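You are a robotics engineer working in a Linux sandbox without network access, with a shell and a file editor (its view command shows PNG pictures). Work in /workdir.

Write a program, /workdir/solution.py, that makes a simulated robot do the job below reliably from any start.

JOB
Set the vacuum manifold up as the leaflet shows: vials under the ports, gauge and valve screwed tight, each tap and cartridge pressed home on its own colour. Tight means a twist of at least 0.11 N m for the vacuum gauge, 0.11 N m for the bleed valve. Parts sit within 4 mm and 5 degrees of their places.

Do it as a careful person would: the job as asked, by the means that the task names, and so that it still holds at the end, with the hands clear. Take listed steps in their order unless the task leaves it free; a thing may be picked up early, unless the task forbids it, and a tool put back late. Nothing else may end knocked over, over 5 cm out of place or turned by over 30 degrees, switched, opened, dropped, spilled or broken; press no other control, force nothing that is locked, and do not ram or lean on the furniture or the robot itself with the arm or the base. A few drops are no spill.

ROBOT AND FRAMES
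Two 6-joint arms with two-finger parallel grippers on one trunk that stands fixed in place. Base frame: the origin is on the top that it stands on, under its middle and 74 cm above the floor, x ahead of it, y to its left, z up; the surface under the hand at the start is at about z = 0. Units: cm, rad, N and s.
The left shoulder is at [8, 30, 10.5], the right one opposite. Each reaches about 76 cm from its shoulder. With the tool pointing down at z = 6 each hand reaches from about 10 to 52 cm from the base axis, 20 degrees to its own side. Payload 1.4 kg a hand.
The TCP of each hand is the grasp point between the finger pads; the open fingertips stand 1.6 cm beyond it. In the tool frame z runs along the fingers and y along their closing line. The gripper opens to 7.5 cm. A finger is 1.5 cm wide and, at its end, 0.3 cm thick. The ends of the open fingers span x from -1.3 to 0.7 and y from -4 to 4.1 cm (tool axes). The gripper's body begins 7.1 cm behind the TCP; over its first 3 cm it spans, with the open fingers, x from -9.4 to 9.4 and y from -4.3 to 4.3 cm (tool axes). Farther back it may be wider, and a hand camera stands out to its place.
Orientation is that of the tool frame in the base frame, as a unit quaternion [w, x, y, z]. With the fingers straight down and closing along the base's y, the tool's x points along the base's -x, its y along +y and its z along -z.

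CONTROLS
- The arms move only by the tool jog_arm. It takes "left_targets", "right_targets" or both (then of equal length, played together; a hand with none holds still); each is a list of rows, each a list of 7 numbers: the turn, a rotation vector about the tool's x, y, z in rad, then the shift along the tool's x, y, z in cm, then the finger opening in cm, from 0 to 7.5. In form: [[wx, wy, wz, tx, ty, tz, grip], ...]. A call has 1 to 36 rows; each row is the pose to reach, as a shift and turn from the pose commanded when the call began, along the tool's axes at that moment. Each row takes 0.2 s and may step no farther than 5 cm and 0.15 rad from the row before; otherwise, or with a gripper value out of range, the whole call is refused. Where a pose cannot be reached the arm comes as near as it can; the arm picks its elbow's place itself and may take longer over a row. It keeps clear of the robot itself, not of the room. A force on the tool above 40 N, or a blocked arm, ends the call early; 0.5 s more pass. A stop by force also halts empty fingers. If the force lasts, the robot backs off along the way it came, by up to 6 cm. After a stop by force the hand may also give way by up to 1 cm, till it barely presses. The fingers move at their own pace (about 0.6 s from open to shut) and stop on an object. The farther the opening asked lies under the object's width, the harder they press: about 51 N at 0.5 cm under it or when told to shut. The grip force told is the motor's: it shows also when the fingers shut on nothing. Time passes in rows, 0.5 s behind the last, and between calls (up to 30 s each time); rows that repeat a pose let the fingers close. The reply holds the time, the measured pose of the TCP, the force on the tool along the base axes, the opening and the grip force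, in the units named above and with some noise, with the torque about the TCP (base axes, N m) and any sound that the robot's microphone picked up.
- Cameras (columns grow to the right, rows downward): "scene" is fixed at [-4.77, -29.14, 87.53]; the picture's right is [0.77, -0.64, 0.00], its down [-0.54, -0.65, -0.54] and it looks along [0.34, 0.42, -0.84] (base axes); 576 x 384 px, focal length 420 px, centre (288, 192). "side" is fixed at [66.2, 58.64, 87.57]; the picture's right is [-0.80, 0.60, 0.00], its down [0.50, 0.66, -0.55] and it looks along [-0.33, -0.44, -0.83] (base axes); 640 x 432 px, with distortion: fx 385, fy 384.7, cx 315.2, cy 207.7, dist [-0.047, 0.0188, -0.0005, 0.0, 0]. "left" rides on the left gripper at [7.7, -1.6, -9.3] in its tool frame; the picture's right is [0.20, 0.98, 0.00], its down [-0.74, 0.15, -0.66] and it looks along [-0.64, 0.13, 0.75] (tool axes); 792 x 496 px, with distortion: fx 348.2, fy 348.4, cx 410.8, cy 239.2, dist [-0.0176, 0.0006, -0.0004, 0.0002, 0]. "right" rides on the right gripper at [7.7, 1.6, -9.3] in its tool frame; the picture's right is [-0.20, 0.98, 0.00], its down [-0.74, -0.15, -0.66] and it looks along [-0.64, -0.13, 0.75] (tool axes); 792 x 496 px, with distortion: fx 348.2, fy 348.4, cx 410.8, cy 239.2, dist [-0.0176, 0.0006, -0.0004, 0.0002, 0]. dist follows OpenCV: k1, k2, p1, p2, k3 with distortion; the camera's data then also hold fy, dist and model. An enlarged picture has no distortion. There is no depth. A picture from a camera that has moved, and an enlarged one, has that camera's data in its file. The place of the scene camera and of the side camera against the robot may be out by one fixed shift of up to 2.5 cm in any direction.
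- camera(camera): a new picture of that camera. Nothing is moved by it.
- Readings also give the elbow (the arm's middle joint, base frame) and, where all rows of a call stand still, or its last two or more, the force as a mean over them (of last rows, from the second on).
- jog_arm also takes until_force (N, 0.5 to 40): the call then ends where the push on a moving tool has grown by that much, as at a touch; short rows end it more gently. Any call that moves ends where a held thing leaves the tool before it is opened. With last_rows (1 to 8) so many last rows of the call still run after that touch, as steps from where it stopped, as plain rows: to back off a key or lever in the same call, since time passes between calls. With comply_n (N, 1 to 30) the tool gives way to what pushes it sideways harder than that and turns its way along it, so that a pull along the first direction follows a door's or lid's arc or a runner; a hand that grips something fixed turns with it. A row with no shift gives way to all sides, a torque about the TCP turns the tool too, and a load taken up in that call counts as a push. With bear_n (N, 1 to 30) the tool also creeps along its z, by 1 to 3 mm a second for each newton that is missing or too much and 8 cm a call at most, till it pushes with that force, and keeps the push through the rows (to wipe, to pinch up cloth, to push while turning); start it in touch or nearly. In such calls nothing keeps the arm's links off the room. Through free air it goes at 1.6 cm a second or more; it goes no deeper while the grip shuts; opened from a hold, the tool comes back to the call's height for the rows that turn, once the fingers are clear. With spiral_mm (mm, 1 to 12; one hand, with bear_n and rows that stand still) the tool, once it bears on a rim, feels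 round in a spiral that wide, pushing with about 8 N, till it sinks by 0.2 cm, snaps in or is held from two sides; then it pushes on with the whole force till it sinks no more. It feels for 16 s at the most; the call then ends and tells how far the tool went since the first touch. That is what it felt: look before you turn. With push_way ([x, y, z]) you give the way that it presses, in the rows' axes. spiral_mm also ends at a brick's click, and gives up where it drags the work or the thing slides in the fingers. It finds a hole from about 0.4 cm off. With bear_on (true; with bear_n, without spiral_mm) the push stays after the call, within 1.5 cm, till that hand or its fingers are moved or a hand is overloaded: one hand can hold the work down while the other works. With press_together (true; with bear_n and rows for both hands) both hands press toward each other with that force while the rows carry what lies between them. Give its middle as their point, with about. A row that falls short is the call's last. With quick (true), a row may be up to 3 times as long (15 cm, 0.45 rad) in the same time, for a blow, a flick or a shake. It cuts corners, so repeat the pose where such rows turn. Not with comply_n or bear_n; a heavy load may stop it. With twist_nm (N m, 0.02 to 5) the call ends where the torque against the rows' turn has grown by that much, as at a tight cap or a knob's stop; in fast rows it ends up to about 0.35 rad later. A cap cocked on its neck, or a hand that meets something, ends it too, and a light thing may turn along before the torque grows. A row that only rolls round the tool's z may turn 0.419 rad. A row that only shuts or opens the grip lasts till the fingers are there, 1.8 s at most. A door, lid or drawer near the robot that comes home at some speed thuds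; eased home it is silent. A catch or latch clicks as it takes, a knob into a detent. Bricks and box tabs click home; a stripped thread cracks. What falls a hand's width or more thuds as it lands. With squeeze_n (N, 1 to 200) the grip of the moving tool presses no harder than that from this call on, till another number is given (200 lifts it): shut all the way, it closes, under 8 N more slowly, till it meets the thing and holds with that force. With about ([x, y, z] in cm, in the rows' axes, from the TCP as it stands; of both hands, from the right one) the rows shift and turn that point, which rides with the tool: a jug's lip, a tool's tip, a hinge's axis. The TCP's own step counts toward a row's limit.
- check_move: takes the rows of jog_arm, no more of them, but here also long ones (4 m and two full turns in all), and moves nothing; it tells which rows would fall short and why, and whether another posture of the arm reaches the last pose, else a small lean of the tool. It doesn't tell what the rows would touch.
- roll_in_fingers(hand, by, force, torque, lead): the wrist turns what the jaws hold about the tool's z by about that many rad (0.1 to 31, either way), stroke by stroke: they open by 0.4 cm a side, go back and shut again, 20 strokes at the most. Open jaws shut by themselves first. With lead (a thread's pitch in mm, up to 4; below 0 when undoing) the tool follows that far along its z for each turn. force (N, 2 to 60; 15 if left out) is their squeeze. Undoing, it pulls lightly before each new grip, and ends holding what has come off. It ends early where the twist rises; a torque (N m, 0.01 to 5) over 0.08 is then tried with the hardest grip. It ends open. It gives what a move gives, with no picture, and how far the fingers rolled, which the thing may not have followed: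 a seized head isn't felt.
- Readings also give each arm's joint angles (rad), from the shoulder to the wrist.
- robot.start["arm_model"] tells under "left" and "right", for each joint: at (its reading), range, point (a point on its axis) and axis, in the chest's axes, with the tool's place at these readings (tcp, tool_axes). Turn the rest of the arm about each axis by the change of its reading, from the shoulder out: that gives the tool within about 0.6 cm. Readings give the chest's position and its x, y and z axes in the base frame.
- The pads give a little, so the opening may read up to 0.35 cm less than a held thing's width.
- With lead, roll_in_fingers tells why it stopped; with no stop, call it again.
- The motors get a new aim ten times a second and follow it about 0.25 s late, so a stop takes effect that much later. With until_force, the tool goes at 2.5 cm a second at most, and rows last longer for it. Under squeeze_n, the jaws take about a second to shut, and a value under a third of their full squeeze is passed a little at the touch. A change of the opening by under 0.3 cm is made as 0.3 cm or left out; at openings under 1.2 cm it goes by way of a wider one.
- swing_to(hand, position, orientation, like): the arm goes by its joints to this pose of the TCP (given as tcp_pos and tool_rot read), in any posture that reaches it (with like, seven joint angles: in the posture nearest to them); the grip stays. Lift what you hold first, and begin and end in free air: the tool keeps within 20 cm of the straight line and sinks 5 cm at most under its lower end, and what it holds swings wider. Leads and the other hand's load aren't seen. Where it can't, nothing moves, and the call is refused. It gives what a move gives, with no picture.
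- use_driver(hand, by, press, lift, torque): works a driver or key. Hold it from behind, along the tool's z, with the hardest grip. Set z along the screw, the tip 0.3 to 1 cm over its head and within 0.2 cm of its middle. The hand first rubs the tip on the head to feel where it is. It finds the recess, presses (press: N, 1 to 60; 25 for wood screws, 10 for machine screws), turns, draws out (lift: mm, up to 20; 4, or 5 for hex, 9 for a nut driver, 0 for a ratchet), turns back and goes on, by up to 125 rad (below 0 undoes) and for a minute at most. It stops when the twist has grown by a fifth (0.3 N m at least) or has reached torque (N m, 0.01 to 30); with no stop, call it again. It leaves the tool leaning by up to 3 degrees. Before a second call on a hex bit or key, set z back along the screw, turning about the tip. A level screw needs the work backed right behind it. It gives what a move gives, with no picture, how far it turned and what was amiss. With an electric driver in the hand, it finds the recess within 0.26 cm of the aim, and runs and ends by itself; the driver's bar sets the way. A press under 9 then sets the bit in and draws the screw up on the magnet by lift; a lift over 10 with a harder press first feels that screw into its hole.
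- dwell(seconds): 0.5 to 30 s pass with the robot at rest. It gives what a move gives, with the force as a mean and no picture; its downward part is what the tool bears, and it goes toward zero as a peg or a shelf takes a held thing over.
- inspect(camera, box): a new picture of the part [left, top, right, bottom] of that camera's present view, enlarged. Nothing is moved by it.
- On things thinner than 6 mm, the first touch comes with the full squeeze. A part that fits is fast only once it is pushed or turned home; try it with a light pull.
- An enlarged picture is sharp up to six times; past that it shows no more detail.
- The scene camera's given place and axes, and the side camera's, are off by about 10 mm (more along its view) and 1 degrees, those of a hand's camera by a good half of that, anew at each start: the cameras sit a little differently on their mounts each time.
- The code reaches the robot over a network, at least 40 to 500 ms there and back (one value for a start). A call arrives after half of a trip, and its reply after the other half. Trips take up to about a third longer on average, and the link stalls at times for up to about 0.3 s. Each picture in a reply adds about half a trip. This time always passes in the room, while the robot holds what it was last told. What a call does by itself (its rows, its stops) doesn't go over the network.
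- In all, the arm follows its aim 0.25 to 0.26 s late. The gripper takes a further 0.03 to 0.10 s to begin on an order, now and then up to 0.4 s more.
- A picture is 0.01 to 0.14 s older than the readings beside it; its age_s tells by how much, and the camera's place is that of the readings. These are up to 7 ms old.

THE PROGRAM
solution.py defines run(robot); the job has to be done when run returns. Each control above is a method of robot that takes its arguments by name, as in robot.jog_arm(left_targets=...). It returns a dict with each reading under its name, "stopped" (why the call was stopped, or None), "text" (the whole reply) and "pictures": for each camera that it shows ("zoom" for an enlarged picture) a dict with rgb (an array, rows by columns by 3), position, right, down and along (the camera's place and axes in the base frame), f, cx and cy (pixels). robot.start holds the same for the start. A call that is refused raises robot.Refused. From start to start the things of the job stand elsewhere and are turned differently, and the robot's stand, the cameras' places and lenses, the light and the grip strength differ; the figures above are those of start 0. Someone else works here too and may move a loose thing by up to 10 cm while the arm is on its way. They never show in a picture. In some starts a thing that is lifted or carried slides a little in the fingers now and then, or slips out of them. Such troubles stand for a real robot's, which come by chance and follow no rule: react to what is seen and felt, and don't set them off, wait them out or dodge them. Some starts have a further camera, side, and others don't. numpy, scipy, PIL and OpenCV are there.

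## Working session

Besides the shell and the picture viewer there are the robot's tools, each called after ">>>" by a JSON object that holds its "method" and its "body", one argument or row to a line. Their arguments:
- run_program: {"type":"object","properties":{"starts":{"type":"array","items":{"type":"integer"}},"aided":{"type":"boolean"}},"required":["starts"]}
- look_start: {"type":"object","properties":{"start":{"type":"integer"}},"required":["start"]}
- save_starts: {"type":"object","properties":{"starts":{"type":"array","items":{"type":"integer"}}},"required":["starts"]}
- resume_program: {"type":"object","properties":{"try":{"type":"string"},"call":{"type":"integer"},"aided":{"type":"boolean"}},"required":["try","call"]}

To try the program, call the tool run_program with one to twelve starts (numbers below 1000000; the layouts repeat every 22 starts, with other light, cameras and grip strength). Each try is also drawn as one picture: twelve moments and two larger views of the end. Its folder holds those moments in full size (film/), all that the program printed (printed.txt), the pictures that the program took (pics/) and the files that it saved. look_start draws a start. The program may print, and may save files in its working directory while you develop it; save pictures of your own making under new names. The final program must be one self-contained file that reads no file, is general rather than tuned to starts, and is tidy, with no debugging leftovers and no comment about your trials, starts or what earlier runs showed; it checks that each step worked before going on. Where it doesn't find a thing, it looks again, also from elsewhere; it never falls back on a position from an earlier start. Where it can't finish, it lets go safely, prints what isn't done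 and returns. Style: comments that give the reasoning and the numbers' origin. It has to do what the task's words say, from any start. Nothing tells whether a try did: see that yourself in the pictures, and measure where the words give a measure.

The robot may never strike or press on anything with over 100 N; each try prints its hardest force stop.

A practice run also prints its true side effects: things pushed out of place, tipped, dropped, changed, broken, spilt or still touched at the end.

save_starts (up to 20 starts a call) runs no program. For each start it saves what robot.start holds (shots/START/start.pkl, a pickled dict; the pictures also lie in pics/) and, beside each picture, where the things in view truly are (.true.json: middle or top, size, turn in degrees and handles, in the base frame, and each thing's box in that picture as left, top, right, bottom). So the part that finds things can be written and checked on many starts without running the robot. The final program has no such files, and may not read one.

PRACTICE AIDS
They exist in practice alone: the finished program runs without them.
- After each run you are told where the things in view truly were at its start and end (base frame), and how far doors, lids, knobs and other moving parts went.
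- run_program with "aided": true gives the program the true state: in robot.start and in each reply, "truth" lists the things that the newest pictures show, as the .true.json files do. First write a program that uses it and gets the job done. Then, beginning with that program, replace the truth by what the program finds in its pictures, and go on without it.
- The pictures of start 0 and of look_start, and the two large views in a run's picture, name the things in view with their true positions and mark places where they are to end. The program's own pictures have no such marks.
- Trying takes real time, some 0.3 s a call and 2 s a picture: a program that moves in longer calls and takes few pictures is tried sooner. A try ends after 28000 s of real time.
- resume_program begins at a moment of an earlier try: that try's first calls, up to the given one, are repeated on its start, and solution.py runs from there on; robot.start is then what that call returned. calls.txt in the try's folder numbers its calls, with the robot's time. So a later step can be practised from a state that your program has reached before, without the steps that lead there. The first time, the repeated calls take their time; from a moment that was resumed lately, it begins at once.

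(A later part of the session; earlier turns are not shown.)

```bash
                arm.move(hover @ tool, 0.6)
            sight = self.measure(arm, part)
            self.check_load(arm)
            if not sight.anchored:
                raise Displaced("the manifold is not where it was seen")
            if sight.aside < 0.5 and sight.tilt < 0.06 and sight.height > place.depth + 0.5:
                break
        return tool, hover

    def set_in(self, arm, tool):
        """Lower the load's foot into its hole. Returns the tool's pose at the seat.

        A descent ends about 0.12 cm off and the holes take a part from about 0.2 cm off, so now and then it lands
        on the rim. That does no harm: the cameras tell where it has landed, and it is lifted and lowered again."""
        part, place = arm.load, self.places[arm.load]
        tool, hover = self.line_up(arm, tool)
        drift = np.zeros(3)
        for k in range(8):
            tool, foot = self.aim_for(arm, tool), inv(part.grip)[:3, 3]
            # Should the cameras be wrong alike each time, later tries feel round the aim.
            aim = shift(0.2 * (k > 2) * np.array([np.cos(2.4 * k), np.sin(2.4 * k), 0]) - drift) @ tool
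            if k:
                arm.move(hover @ aim, 0.6, False)
            start = arm.settle(hover @ aim, foot, 0.08, 4, 0.15)
            arm.move(shift(0, 0, place.inside - 0.8) @ aim, 0.35, False)
            drift += 0.4 * (arm.miss(aim, foot) - start - drift) * [1, 1, 0]
            left = self.from_seat(arm)
            log("   peck", k, "start", start, "left", left, "force", arm.force)  #dev
            self.check_load(arm)
            if place.inside > 1 and left[2] < place.inside - 0.2:
                return tool
            sight = self.measure(arm, part, 0.5)
            if sight.height < place.inside and sight.aside < (0.2 if part.kind in KINDS else 0.4):
                return self.aim_for(arm, tool)
        arm.move(shift(0, 0, place.lift) @ tool, 0.6, False)
        raise Trouble(f"the {part.name} does not go in")
''')
sub('l_fit.py','class Place:','''class Displaced(Trouble):
    """The manifold has to be found anew."""


class Place:''')
E
cat > m_job.py <<'E'
from l_fit import *  #dev
from harness import save, STATE  #dev
import traceback  #dev


# ======================================================================================
# Pressing home and screwing tight
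# ======================================================================================

HOME = 0.15                 # cm. A tap or a cartridge that has not snapped in stands more than this too high.
TWIST = 0.16                # N m as read at rest: half as much again as the job asks for
# The jaws slip before a thread can strip. They bear a twist of about 0.7 x squeeze x radius.
FIRST_SQUEEZE = {"gauge": 13, "valve": 20}


class Fastener(Fitter):
    def press(self, arm):
        """Push the load home. It is let go in any case, as lifting it could lift the cover."""
        part = arm.load
        try:
            for force in (16, 22, 28):
                arm.bear(force, 12)
                log("   press", force, self.from_seat(arm), arm.pressed[arm.side + "_wrist_force"], said(arm, arm.pressed))  #dev
                self.check_load(arm)
                sight = self.measure(arm, part)
                if sight.height < HOME or sight.aside > 0.35:
                    break
        finally:
            self.let_go(arm)

    def arc(self, arm, tool, axis, angles, opening):
        """Postures in which the tool has turned by these angles round an upright axis, and which of them are free."""
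        tools = shift(axis) @ turn(EZ, angles) @ shift(-axis) @ tool
        Q, reach = arm.model.solve(tools, 2)
        free = (reach > 0.07) & (arm.model.solve(shift(0, 0, 1) @ tools, 1)[1] > 0.04)
        if free.any():
            free[free] = self.world.room(arm, Q[free], opening, 0.5, [*self.fittings, *self.arms.values()])[0] > 0.3
        return Q, free & (np.abs(np.diff(Q, axis=0, prepend=Q[:1])).max(1) < 0.4)

    def start_thread(self, arm):
        """Turn the load as far as the grip that brought it lets it be turned, so that it stands safely."""
        foot = apply(arm.tool, inv(arm.load.grip)[:3, 3])
        Q, free = self.arc(arm, shift(0, 0, -0.8) @ arm.tool, foot, -0.1 * np.arange(30), arm.opening)
        Q = Q[:np.argmin(np.r_[free, False])]
        try:
            if len(Q):
                arm.follow(Q, False)
            log("   turned", len(Q) * 0.1, self.from_seat(arm), arm.force)  #dev
            arm.push(0, PAD, 2)
        finally:
            self.let_go(arm)

    def best_stroke(self, part):
        """How far the part can be turned clockwise in one go, and the arm and the grip at the start of that."""
        grips, angles, strokes = GRIPS[part.kind], -0.13 * np.arange(75), []
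        M = shift(part.pose[:3, 3])
        for arm, k in itertools.product(self.arms.values(), np.flatnonzero((grips.slants < 1) & (grips.costs < 0.25))):
            free = self.arc(arm, M @ grips.poses[k], M[:3, 3], angles, grips.widths[k] + 1.8)[1]
            for first in np.flatnonzero(free & ~np.r_[False, free[:-1]]):
                count = np.argmin(np.r_[free[first:], False])
                spare = max(count - 24, 0) // 2
                angle, grip = 0.13 * (count - 2 * spare - 1), turn(EZ, angles[first + spare]) @ grips.poses[k]
                tried = sum(side == arm.side and norm(to_twist(inv(M @ grip) @ tool)[:3]) < 0.3 for side, tool in part.failed)
                strokes.append((np.log(angle + 0.01) - 1.2 * grips.slants[k] - grips.costs[k] - tried, angle, arm, grip))
        if not strokes or max(s[1] for s in strokes) < 0.3:
            raise NoWay(f"there is no room to turn the {part.name}")
        return max(strokes, key=lambda s: s[0])[1:]

    def screw(self, part):
        """Turn a fitting that stands in its boss, stroke by stroke, till the jaws slip on it at the twist wanted.
        The torque that is read holds the joints' friction, so a first stroke with open jaws tells how much that is."""
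        angle, arm, grip = self.best_stroke(part)
        log("   strokes", arm.side, round(angle, 2), np.degrees(angle_between(grip[:3, 2], -EZ)).round())  #dev
        part.width, squeeze = 2 * HOLDS[part.kind][0], FIRST_SQUEEZE[part.kind]
        opening, angles = part.width + 1.8, np.linspace(0, -angle, int(angle / 0.12) + 3)
        tools = shift(part.pose[:3, 3]) @ turn(EZ, [0, -angle / 2, -angle]) @ grip
        part.failed.append((arm.side, tools[0]))
        self.reach(arm, shift(0, 0, 2.5) @ tools[0], opening)
        self.watch(arm, part, tools)
        sight, friction = self.measure(arm, part), None
        try:
            for n in range(int(30 / angle) + 6):        # the thread takes about 17 rad
                if not sight.anchored:
                    raise Displaced("the manifold is not where it was seen")
                if not sight.found or sight.aside > 0.35 or sight.tilt > 0.2:
                    part.pose = None
                    raise Trouble(f"the {part.name} does not stand in its boss")
                axis = np.r_[self.places[part].pose[:2, 3], part.pose[2, 3]]
                tool = shift(axis) @ grip
                if n:
                    arm.follow(self.arc(arm, tool, axis, angles[::-1], opening)[0])
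                    arm.settle(tool, PAD, 0.15, 3)
                    arm.set_grip(0, squeeze)
                    if not is_between_jaws(arm, part):
                        raise Trouble(f"the jaws have not shut on the {part.name}")
                else:
                    arm.move(tool, 0.45)
                twists = []
                # Aiming 0.6 cm too low presses the thread in with about 3 N.
                for piece in np.array_split(self.arc(arm, shift(0, 0, -0.6 * (n > 0)) @ tool, axis, angles, opening)[0], 3):
                    arm.follow(piece, False)
                    twists.append(arm.torque[2])
                if not n:
                    friction = np.array(twists)
                    log("   friction", friction)  #dev
                    continue
                twist = np.median(twists - friction)
                log("   stroke", n, "squeeze", squeeze, "open", arm.opening, "twist", twists - friction, "force", arm.force, said(arm))  #dev
                arm.push(0, PAD, 2)
                arm.set_grip(opening)
                before, sight = sight, self.measure(arm, part)
                if sight.height < 0.1 and twist > TWIST:
                    part.failed.pop()
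                    return
                if before.height < 0.06 and twist > 0.3 * TWIST:        # it is down, and the jaws slip too early
                    squeeze = min(1.25 * squeeze, 45)
            raise Trouble(f"the {part.name} does not get tight")
        finally:
            arm.set_grip(opening)
            if part.pose is not None:
                self.draw_off(arm, part)


# ======================================================================================
# The job
# ======================================================================================

class Job(Fastener):
    def putting(self, arm, part):
        place = self.places[part]
        mouth = apply(place.pose, EZ * place.depth)

        def poor_view(tools, Q):
            # The hand's own camera has to look down on the place.
            return 2.5 * np.clip((0.45 - unit(apply(tools, arm.model.mount[:3, 3]) - mouth)[:, 2]) / 0.3, 0, 1)

        return Options(self.world, arm, part, place.pose, False, place.lift, extra=poor_view)

    def put_costs(self, part):
        holder, part.holder = part.holder, None
        costs = {arm: self.putting(arm, part).cost + GRIPS[part.kind].costs for arm in self.arms.values()}
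        part.holder = holder
        return costs

    def plan(self, part, puts=None):
        """The cost, the arm to take the part with, and what each grip will cost later on.
        With a grip that does not suit its place, the part is put down on the way and taken anew."""
        puts, plans = puts or self.put_costs(part), []
        regrip = min(min(cost.min() for cost in puts.values()), 20) + 4.5
        for arm in self.arms.values():
            later = np.minimum(puts[arm], regrip + GRIPS[part.kind].costs)
            plans.append((self.best_grip(arm, part, later).cost, arm, later))
        return min(plans, key=lambda plan: plan[0])

    def plan_aside(self, part):
        """As plan, for a part that is only to be put elsewhere."""
        return self.plan(part, {arm: GRIPS[part.kind].costs for arm in self.arms.values()})

    def rests_on_bench(self, arm, part, count):
        """Poses in which the part could rest on a free spot of the bench, the roomiest spots more often."""
        P = self.bench_points()
        solids = self.world.fixed + self.world.solids([part]) + [box(*(span(h + 3) for h in TANK_HALF), (0, 10)).moved(self.tank.pose)]
        room = np.min([s.gap(P) - 3 * (s.centre[2] + s.extent[2] > 5) for s in solids], 0)
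        far = norm(P[:, :2] - [8, 30 * SIDES[arm.side]], axis=1)
        size = 12.5 if part.kind not in KINDS else 5.5 if part.kind in ("cartridge", "vial") else 3.5
        weight = (np.clip(room - size + 1, 0, 5) + 1e-6) * (far > 14) * (far < 55)
        P = RANDOM.choice(P, count, p=weight / weight.sum())
        M = shift(P * [1, 1, 0]) @ turn(EZ, RANDOM.uniform(-PI, PI, count))
        if part.kind not in KINDS:
            return M
        kind = KINDS[part.kind]
        # Its usual way to rest comes first; a grip may not allow that one.
        slope, height = kind.rests[np.arange(count) * len(kind.rests) // count].T
        return M @ shift(np.outer(height, EZ)) @ turn(EY, PI / 2 - slope) @ shift(0, 0, -kind.middle)

    def stage(self, arm):
        """Put the load down where one of the hands can take it in a better grip."""
        part, found = arm.load, []
        puts = self.put_costs(part)
        if all(np.isinf(cost).all() for cost in puts.values()):
            puts = {each: GRIPS[part.kind].costs for each in puts}
        for M in self.rests_on_bench(arm, part, 600):
            down = Options(self.world, arm, part, M, False, 3)
            if np.isfinite(down.cost[0]):
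                again = min((Options(self.world, each, part, M, True, 4, np.isfinite(cost)).cost + cost).min() for each, cost in puts.items())
                found.append((down.cost[0] + min(again, 30) + 0.02 * norm(M[:3, 3] - arm.tool[:3, 3]), down.tool[0], M))
                if sum(f[0] < 30 for f in found) >= 8 or len(found) > 60:
                    break
        if not found:
            raise NoWay(f"no spot to put the {part.name} down")
        cost, tool, M = min(found, key=lambda f: f[0])
        log("stage", part.name, len(found), "cost", round(cost, 1), middle_of(part, M))  #dev
        self.put_down(arm, tool, M)

    def fit_in(self, arm, tool):
        part = arm.load
        part.failed.append((arm.side, tool))
        part.misses += 1
        tool = self.set_in(arm, tool)
        if part.kind in BOSSES:
            return self.start_thread(arm)
        if part.kind in ("tap", "cartridge"):
            self.press(arm)
        else:
            arm.move(shift(0, 0, -0.4) @ tool, 0.45, False)
            log("   down", self.from_seat(arm), "force", arm.force)  #dev
            arm.push(0, PAD, 2)
            self.let_go(arm)
        self.accept(arm, part)

    def accept(self, arm, part):
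        """Look whether a part that was let go sits in its place."""
        sight = self.measure(arm, part)
        if not sight.found:
            self.watch(arm, part, [arm.tool])
            sight = self.measure(arm, part)
        # A vial's height is hard to see; one that has caught on the rack's middle plate stands 0.8 cm too high.
        too_high = sight.height > {"vial": 0.55, "rack": 0.35, "cover": 0.3}.get(part.kind, HOME)
        if not sight.found and part.kind != "vial":
            part.pose = None
        if part.pose is None or too_high or sight.aside > 0.4 or sight.tilt > (0.12 if part.kind in KINDS else 0.04):
            raise Trouble(f"the {part.name} does not sit in its place")
        log("SET", part.name, sight.found)  #dev
        self.built.append(part)

    def has_entered(self, part):
        """Whether a part that is to be fastened stands in its hole. It may be fast, so it must not be lifted."""
        if part.pose is None or part.kind not in ("tap", "cartridge", *BOSSES):
            return False
        sight = Sight(inv(self.places[part].pose) @ part.pose)
        return sight.aside < 0.35 and sight.height < self.places[part].depth + 0.15 and sight.tilt < 0.2

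    def fasten(self, part):
        if part.kind in BOSSES:
            self.screw(part)
            log("SET", part.name)  #dev
            return self.built.append(part)
        costs = GRIPS[part.kind].costs
        arm = min(self.arms.values(), key=lambda arm: self.best_grip(arm, part, costs, 1).cost)
        self.grasp(arm, part, costs, 1)
        self.watch(arm, part, [arm.tool])
        self.press(arm)
        self.accept(arm, part)

    def seek(self, part):
        """Look for a part round where it was last, on the manifold too, and then on the whole bench."""
        bench, last = self.bench_points(), getattr(part, "last_seen", None)
        lid = apply(self.tank.pose, lattice([-10, -5, 0], [10, 5, 0], 2.5).reshape(-1, 3))
        lid[:, 2] = TANK_TOP + 2 if self.cover in self.built else TANK_FLOOR + RACK_TOP + 0.8
        everywhere = np.vstack([bench, lid])
        areas = [] if last is None else [everywhere[norm(everywhere[:, :2] - last[:2], axis=1) < 14]]
        for P in areas + [bench]:
            self.pictures = []
            if P is bench:
                for side in SIDES:
                    self.look_over(P, side, 5)
            else:
                self.look_at(P, 3)
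            self.search([part], P, 3)
            if part.pose is not None:
                return
        raise Trouble(f"the {part.name} was not found")

    def seek_manifold(self):
        top = self.cover if self.cover in self.built else self.tank
        before, self.pictures = top.pose, []
        P = before[:3, 3] + lattice([-15, -15, 4], [15, 15, 4], 3).reshape(-1, 3)
        self.look_at(P, 3, distance=(32, 48), but=self.built)
        try:
            self.search([top], P, 3, before[2, 3])
        finally:
            now, top.pose = top.pose, before
        if now is None:
            raise Trouble("the manifold was not found")
        # Its ends look alike, but nobody has turned it round.
        self.move_manifold(now @ turn(EZ, PI * (np.cos(yaw_of(now) - yaw_of(before)) < 0)) @ inv(before))

    def loose(self):
        return [t for t in (self.rack, self.cover, *self.parts) if t not in self.built and t.pose is not None]

    def hemmed_in(self):
        """A part that lies so near the tank that the cover would keep the hands from it."""
        near = [t for t in self.loose() if t.kind in KINDS and min(s.gap(middle_of(t)) for s in self.tank.solids) < 10]
        before, self.cover.pose = self.cover.pose, self.places[self.cover].pose
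        costs = [self.plan_aside(t)[0] for t in near]
        self.cover.pose = before
        return [t for t, cost in zip(near, costs) if cost > 5 and self.plan_aside(t)[0] < cost - 1.5]

    def advance(self, parts):
        """Do the next thing toward setting these parts in."""
        for arm in self.arms.values():
            if arm.load is not None:
                options = self.putting(arm, arm.load) if arm.load in parts and arm.load.misses < 2 else None
                return self.fit_in(arm, options.tool[0]) if options and np.isfinite(options.cost[0]) else self.stage(arm)
        for part in filter(self.has_entered, parts):
            return self.fasten(part)
        for part in self.hemmed_in() if self.cover in parts else ():
            log("HEMMED", part.name)  #dev
            return self.take(self.plan_aside(part)[1], part, GRIPS[part.kind].costs)
        plans = []
        for part in parts:
            if part.pose is not None and not any(plan[0] < 5 for plan in plans):
                plans.append((*self.plan(part), part))
        if all(np.isinf(plan[0]) for plan in plans):
            for part in parts:
                if part.pose is None:
                    return self.seek(part)
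            # What is left lies too close to other things: clear the nearest of these away.
            middle = middle_of(parts[0])
            near = sorted((min(s.gap(middle) for s in t.solids), n, t) for n, t in enumerate(self.loose()) if t is not parts[0])
            plans = [(cost + gap, arm, later, t) for gap, _, t in near[:3] if gap < 9 for cost, arm, later in [self.plan_aside(t)]]
        cost, arm, later, part = min(plans, key=lambda plan: plan[0], default=(np.inf,) * 4)
        if np.isinf(cost):
            name, parts[0].pose = parts[0].name, None       # a new look may show that it lies otherwise
            raise NoWay(f"no grip on the {name}")
        log("PLAN", part.name, round(cost, 1))  #dev
        self.take(arm, part, later)

    def recover(self, trouble):
        for arm in self.arms.values():
            if arm.adrift:
                arm.set_grip(arm.grip)      # for a reading of the jaws at rest
                arm.anchor()
            part = arm.load
            if part is not None and not is_between_jaws(arm, part):
                part.pose = arm.tool @ inv(part.grip)
                part.holder = arm.load = part.pose = None
                arm.set_grip(min(part.width + 1.5, 7.5))
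        if isinstance(trouble, Displaced):
            self.seek_manifold()

    def build(self):
        for step in ([self.rack], self.vials, [self.cover], self.fittings, self.taps, self.cartridges):
            trouble = None
            for _ in range(10 + 5 * len(step)):
                parts = [p for p in step if p not in self.built]
                parts = [p for p in parts if self.places[p].base in self.built]  #dev
                if not parts:
                    break
                try:
                    save(self, f"s{STATE['calls']}")  #dev
                    if trouble:
                        self.recover(trouble)
                    trouble = None
                    self.advance(parts)
                except (Trouble, self.eyes.robot.Refused) as error:
                    log("TROUBLE", error)  #dev
                    trouble = error
            if trouble:  #dev
                self.recover(None)  #dev
E
cd ../dev; python - <<'E'
s=open('harness.py').read()
s=s.replace("def said(arm):","def said(arm,reply=None):").replace("arm.reply.get('text','')).replace('  ','').strip()","re.sub(r'\\w+ joints allow a turn.*?\\]','',(reply or arm.reply).get('text',''))).replace('  ','').strip()")
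s=s.replace("            for p in o.get('pictures'","            if o.get('text') and any(w in o['text'] for w in('leant','sound','heard','click','thud','crack','short by')): log('SAID',said(None,o))\n            for p in o.get('pictures'")
s=s.replace("        if a.load is not None: a.load.holder=a","        if a.load is not None: a.load.holder=a\n        a.parked=getattr(o,'parked',a.parked)")
s=s.replace("    STATE['pics']=len(robot","    for t in S.world.things.values(): t.misses=getattr(t,'misses',0)\n    STATE['pics']=len(robot")
open('harness.py','w').write(s)
s=open('fake.py').read()
s=s.replace("s.now['stopped']=None;","s.now['stopped']=None; s.now['text']='';")
open('fake.py','w').write(s)
s=open('r2.py').read()
a=s.index("    take=S.take"); b=s.index("    def seek(p)")
s=s[:a]+'''    S.arms["right"].parked[0] = np.interp(S.walls.pose[1, 3], [-35, -27, -10], [-1, -0.6, 0])
    grasp=S.grasp
    def t2(arm,thing,*c): S.now=thing; return grasp(arm,thing,*c)
    S.grasp=t2
    def s2(p):
        angle,arm,grip=S.best_stroke(p); log('   strokes',arm.side,round(angle,2),np.degrees(angle_between(grip[:3,2],-EZ)).round())
        tools=shift(p.pose[:3,3])@turn(EZ,[0,-angle/2,-angle])@grip; S.reach(arm,shift(0,0,2.5)@tools[0],6); S.watch(arm,p,tools); p.pose=S.places[p].pose
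    S.screw=s2
    for a in S.arms.values():
        a.push=lambda *a:0
        def bear(*x,a=a): a.move(shift(0,0,-S.from_seat(a)[2])@a.tool); a.pressed=a.reply
        a.bear=bear
    S.seek_manifold=lambda:0
'''+s[b:]
open('r2.py','w').write(s)
E
time python r2.py 4 2>&1 | grep -v "measure\|offset\|in hand\|close on\|opening\|peck\|down\|press" | cut -c1-170 | head -90
```

```text
[2 t0 c1 p0] PLAN rack 5.2
[4 t4 c1 p1] take rack left slant 30 width 4.29 open 6.1 askew 0 score 0.9 100 moved [0. 0. 0.] at [48.32 54.52  3.99]
[11 t20 c1 p2]    post right  521 68 worth 0.9 far 35 up 0.47
[19 t29 c1 p6] SET rack True
[19 t29 c2 p6] PLAN vial 2 1.8
[23 t41 c2 p7] take vial 2 left slant 20 width 1.6 open 3.4 askew 0 score 0.9 100 moved [0. 0. 0.] at [17.65 -7.14  3.59]
[30 t57 c2 p8]    post right  523 120 worth 0.99 far 36 up 0.34
[44 t67 c2 p15] SET vial 2 True
[44 t67 c3 p15] PLAN vial 3 1.8
[48 t76 c3 p16] take vial 3 left slant 20 width 1.6 open 3.4 askew 0 score 0.9 100 moved [0. 0. 0.] at [ 21.09 -11.11   3.72]
[55 t92 c3 p17]    post right  463 120 worth 1.02 far 32 up 0.42
[67 t103 c3 p22] SET vial 3 True
[67 t103 c4 p22] PLAN vial 4 1.9
[71 t112 c4 p23] take vial 4 left slant 20 width 1.6 open 3.4 askew 0 score 0.9 100 moved [0. 0. 0.] at [42.31 10.02  3.82]
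[78 t126 c4 p24]    post right  422 96 worth 1.05 far 33 up 0.31
[90 t137 c4 p29] SET vial 4 True
[90 t137 c5 p29] PLAN vial 5 1.9
[93 t144 c5 p30] take vial 5 left slant 20 width 1.6 open 3.4 askew 0 score 0.9 100 moved [0. 0. 0.] at [13.93  9.24  3.67]
[100 t156 c5 p31]    post right stays 394 66 worth 1.6 far 30 up 0.35
[110 t164 c5 p36] SET vial 5 True
[110 t164 c5 p36] PLAN vial 1 6.8
[112 t168 c5 p37] take vial 1 right slant 56 width 1.6 open 3.4 askew 0 score 0.9 100 moved [0. 0. 0.] at [55.02  4.83  3.91]
[121 t177 c6 p38] stage vial 1 21 cost 3.4 [19.   -9.38  3.75]
[126 t186 c6 p39] PLAN vial 1 1.8
[130 t198 c6 p40] take vial 1 left slant 20 width 1.6 open 3.4 askew 0 score 0.9 100 moved [0. 0. 0.] at [19.   -9.38  3.75]
[137 t214 c7 p41]    post right  545 120 worth 0.92 far 30 up 0.54
[152 t226 c7 p48] SET vial 1 True
[152 t226 c8 p48] PLAN cover 4.1
[155 t231 c8 p49] take cover left slant 20 width 1.1 open 2.9 askew 0 score 0.9 100 moved [0. 0. 0.] at [24.8  52.76  4.  ]
[163 t257 c8 p50]    post right  528 71 worth 0.66 far 34 up 0.44
[172 t264 c8 p54] SET cover True
[172 t264 c8 p54] PLAN gauge 1.8
[175 t269 c8 p55] take gauge left slant 20 width 4.17 open 6.0 askew 0 score 0.9 100 moved [0. 0. 0.] at [19.69 27.9   2.41]
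[181 t280 c8 p56]    post right stays 719 120 worth 1.19 far 37 up 0.35
[192 t288 c9 p62]    turned 1.5 [ 0.02  0.2  -1.1 ] [ 0.2 -0.3 -0.2]
[194 t291 c9 p62]    strokes left 3.12 0.0
[196 t299 c9 p62]    post right stays 667 120 worth 0.82 far 37 up 0.35
[196 t299 c9 p62] SET gauge
[196 t299 c9 p62] PLAN valve 4.3
[199 t308 c9 p63] take valve left slant 48 width 2.64 open 3.4 askew 0 score 0.9 100 moved [0. 0. 0.] at [42.28 32.58  1.12]
[207 t332 c9 p64]    post right  497 64 worth 0.79 far 33 up 0.21
[212 t334 c9 p68]    turned 0.0 [-0.   -0.   -0.29] [ 0.2 -0.3 -0.2]
[214 t337 c10 p68]    strokes left 2.73 10.0
[217 t348 c10 p68]    post right stays 554 89 worth 1.16 far 33 up 0.21
[217 t348 c10 p68] SET valve
[217 t348 c10 p68] PLAN yellow tap 3.8
[219 t353 c10 p69] take yellow tap left slant 65 width 1.12 open 1.6 askew 0 score 0.9 100 moved [0. 0. 0.] at [43.46 22.65  0.69]
[228 t373 c11 p70]    post right  623 120 worth 1.17 far 31 up 0.23
[240 t378 c11 p78] SET yellow tap True
[240 t378 c11 p78] PLAN green tap 2.7
[244 t390 c11 p79] take green tap left slant 48 width 1.12 open 2.9 askew 0 score 0.9 100 moved [0. 0. 0.] at [  9.23 -15.4    0.51]
[251 t408 c11 p80]    post right  540 98 worth 0.94 far 32 up 0.45
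[263 t414 c11 p88] SET green tap True
[263 t414 c12 p88] PLAN red tap 5.4
[266 t424 c12 p89] take red tap right slant 65 width 1.12 open 2.9 askew 0 score 0.9 100 moved [0. 0. 0.] at [ 55.76 -19.58   0.61]
[276 t454 c12 p90]    post left  132 7 worth 1.09 far 30 up 0.29
[289 t461 c12 p98] SET red tap True
[289 t461 c12 p98] PLAN purple tap 7.0
[292 t468 c13 p99] take purple tap right slant 105 width 1.12 open 2.9 askew 0 score 0.9 100 moved [0. 0. 0.] at [23.09 -1.52  0.54]
[297 t474 c13 p100] stage purple tap 9 cost 3.6 [ 19.   -14.38   0.59]
[302 t483 c13 p101] PLAN purple tap 2.5
[305 t495 c13 p102] take purple tap left slant 56 width 1.12 open 2.9 askew 0 score 0.9 100 moved [0. 0. 0.] at [ 19.   -14.38   0.59]
[312 t513 c14 p103]    post right  454 66 worth 1.13 far 29 up 0.34
[324 t519 c14 p111] SET purple tap True
[324 t519 c14 p111] PLAN blue tap 8.8
[327 t531 c14 p112] take blue tap left slant 135 width 1.12 open 1.9 askew 0 score 0.9 100 moved [0. 0. 0.] at [22.56 19.41  0.49]
[332 t537 c14 p113] stage blue tap 10 cost 4.4 [16.5  58.12  0.59]
[338 t551 c15 p114] PLAN blue tap 2.8
[342 t563 c15 p115] take blue tap left slant 65 width 1.12 open 2.9 askew 0 score 0.9 100 moved [0. 0. 0.] at [16.5  58.12  0.59]
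[350 t583 c15 p116]    post right  531 76 worth 0.98 far 25 up 0.26
[362 t588 c15 p124] SET blue tap True
[362 t588 c15 p124] PLAN yellow cartridge 4.6
[364 t593 c15 p125] take yellow cartridge right slant 77 width 1.6 open 3.4 askew 0 score 0.9 100 moved [0. 0. 0.] at [ 35.61 -27.29   0.88]
[373 t621 c16 p126]    post left  131 8 worth 1.22 far 29 up 0.21
[385 t627 c16 p134] SET yellow cartridge True
[385 t627 c16 p134] PLAN green cartridge 2.1
[388 t636 c16 p135] take green cartridge left slant 65 width 1.6 open 3.4 askew 0 score 0.9 100 moved [0. 0. 0.] at [52.64 16.48  0.86]
[395 t654 c16 p136]    post right  604 89 worth 0.95 far 37 up 0.33
[407 t659 c17 p144] SET green cartridge True
[407 t659 c17 p144] PLAN blue cartridge 2.5
[410 t670 c17 p145] take blue cartridge left slant 65 width 1.6 open 2.4 askew 0 score 0.9 100 moved [0. 0. 0.] at [26.65 -8.82  0.9 ]
[417 t687 c17 p146]    post right  564 94 worth 1.06 far 31 up 0.37
[430 t694 c17 p154] SET blue cartridge True
[430 t694 c18 p154] PLAN purple cartridge 4.4
[434 t707 c18 p155] take purple cartridge left slant 65 width 1.6 open 2.1 askew 0 score 0.9 100 moved [0. 0. 0.] at [43.04  5.14  0.91]
[441 t724 c18 p156]    post right  486 64 worth 1.23 far 21 up 0.25
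[453 t730 c18 p164] SET purple cartridge True
[453 t730 c18 p164] TROUBLE no grip on the red cartridge
[453 t730 c18 p164] TROUBLE not found
[453 t730 c18 p164] TROUBLE not found
real	0m18.636s
user	0m17.599s
sys	0m0.976s
```

```bash
cd /workdir; ls; ls src dev runs | head -120; wc -l src/*.py; cat solution.py
```

```text
dev
dump.py
dump2.py
pics
runs
shots
solution.py
src
start0
tools_montage.py
v
dev:
S1.pkl
S2.pkl
S3.pkl
S4.pkl
V.pkl
V2.pkl
__pycache__
dv.py
e1.py
exp0.py
f1.py
f2.py
f3.py
f3b.py
fake.py
g1.py
g2.py
g3.py
g4.py
g5.py
g6.py
g7.py
g8.py
h1.py
h2.py
harness.py
k1.py
kin0.py
ld.py
m1.py
m2.py
m3.py
m4.py
m5.py
m6.py
o1.py
p1.py
p10.py
p2.py
p3.py
p4.py
p5.py
p6.py
p7.py
p8.py
p9.py
q1.py
q2.py
r1.py
r2.py
s1.py
s2.py
s3.py
s4.py
sol_job.py
src_ctx6
sv.py
t1.py
t2.py
tv.py
vis0.py
w1.py
x1.py
x2.py
x3.py
x4.py

runs:
003_start2
004_start0
004_start1
004_start2
004_start3
005_start1
005_start23
005_start45
006_start0
006_start10
006_start13
006_start19
006_start2
006_start7
007_start0
007_start10
007_start19
007_start2
007_start7
008_start0
008_start11
008_start2
009_start0
009_start1
009_start10
009_start2
009_start3
009_start4
009_start5
009_start6
009_start7
009_start8
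009_start9
010_start10
010_start12
010_start4
010_start9
011_start10
011_start4
011_start9
012_start4

src:
__pycache__
a_geom.py
b_vision.py
c_shapes.py
d_calib.py
e_world.py
f_arm.py
   197 src/a_geom.py
   332 src/b_vision.py
   203 src/c_shapes.py
   165 src/d_calib.py
   163 src/e_world.py
   202 src/f_arm.py
   252 src/g_plan.py
   157 src/h_eyes.py
   280 src/i_find.py
   280 src/j_survey.py
   207 src/k_hands.py
   192 src/l_fit.py
   350 src/m_job.py
  2980 total
import sys; sys.path[:0]=['/workdir/dev']
from harness import *
from m_job import *
def run(robot):
    S=revive('/workdir/runs/010_start4/s502.pkl',Tap(robot))
    try:
        S.build()
    except Exception: log(traceback.format_exc())
```

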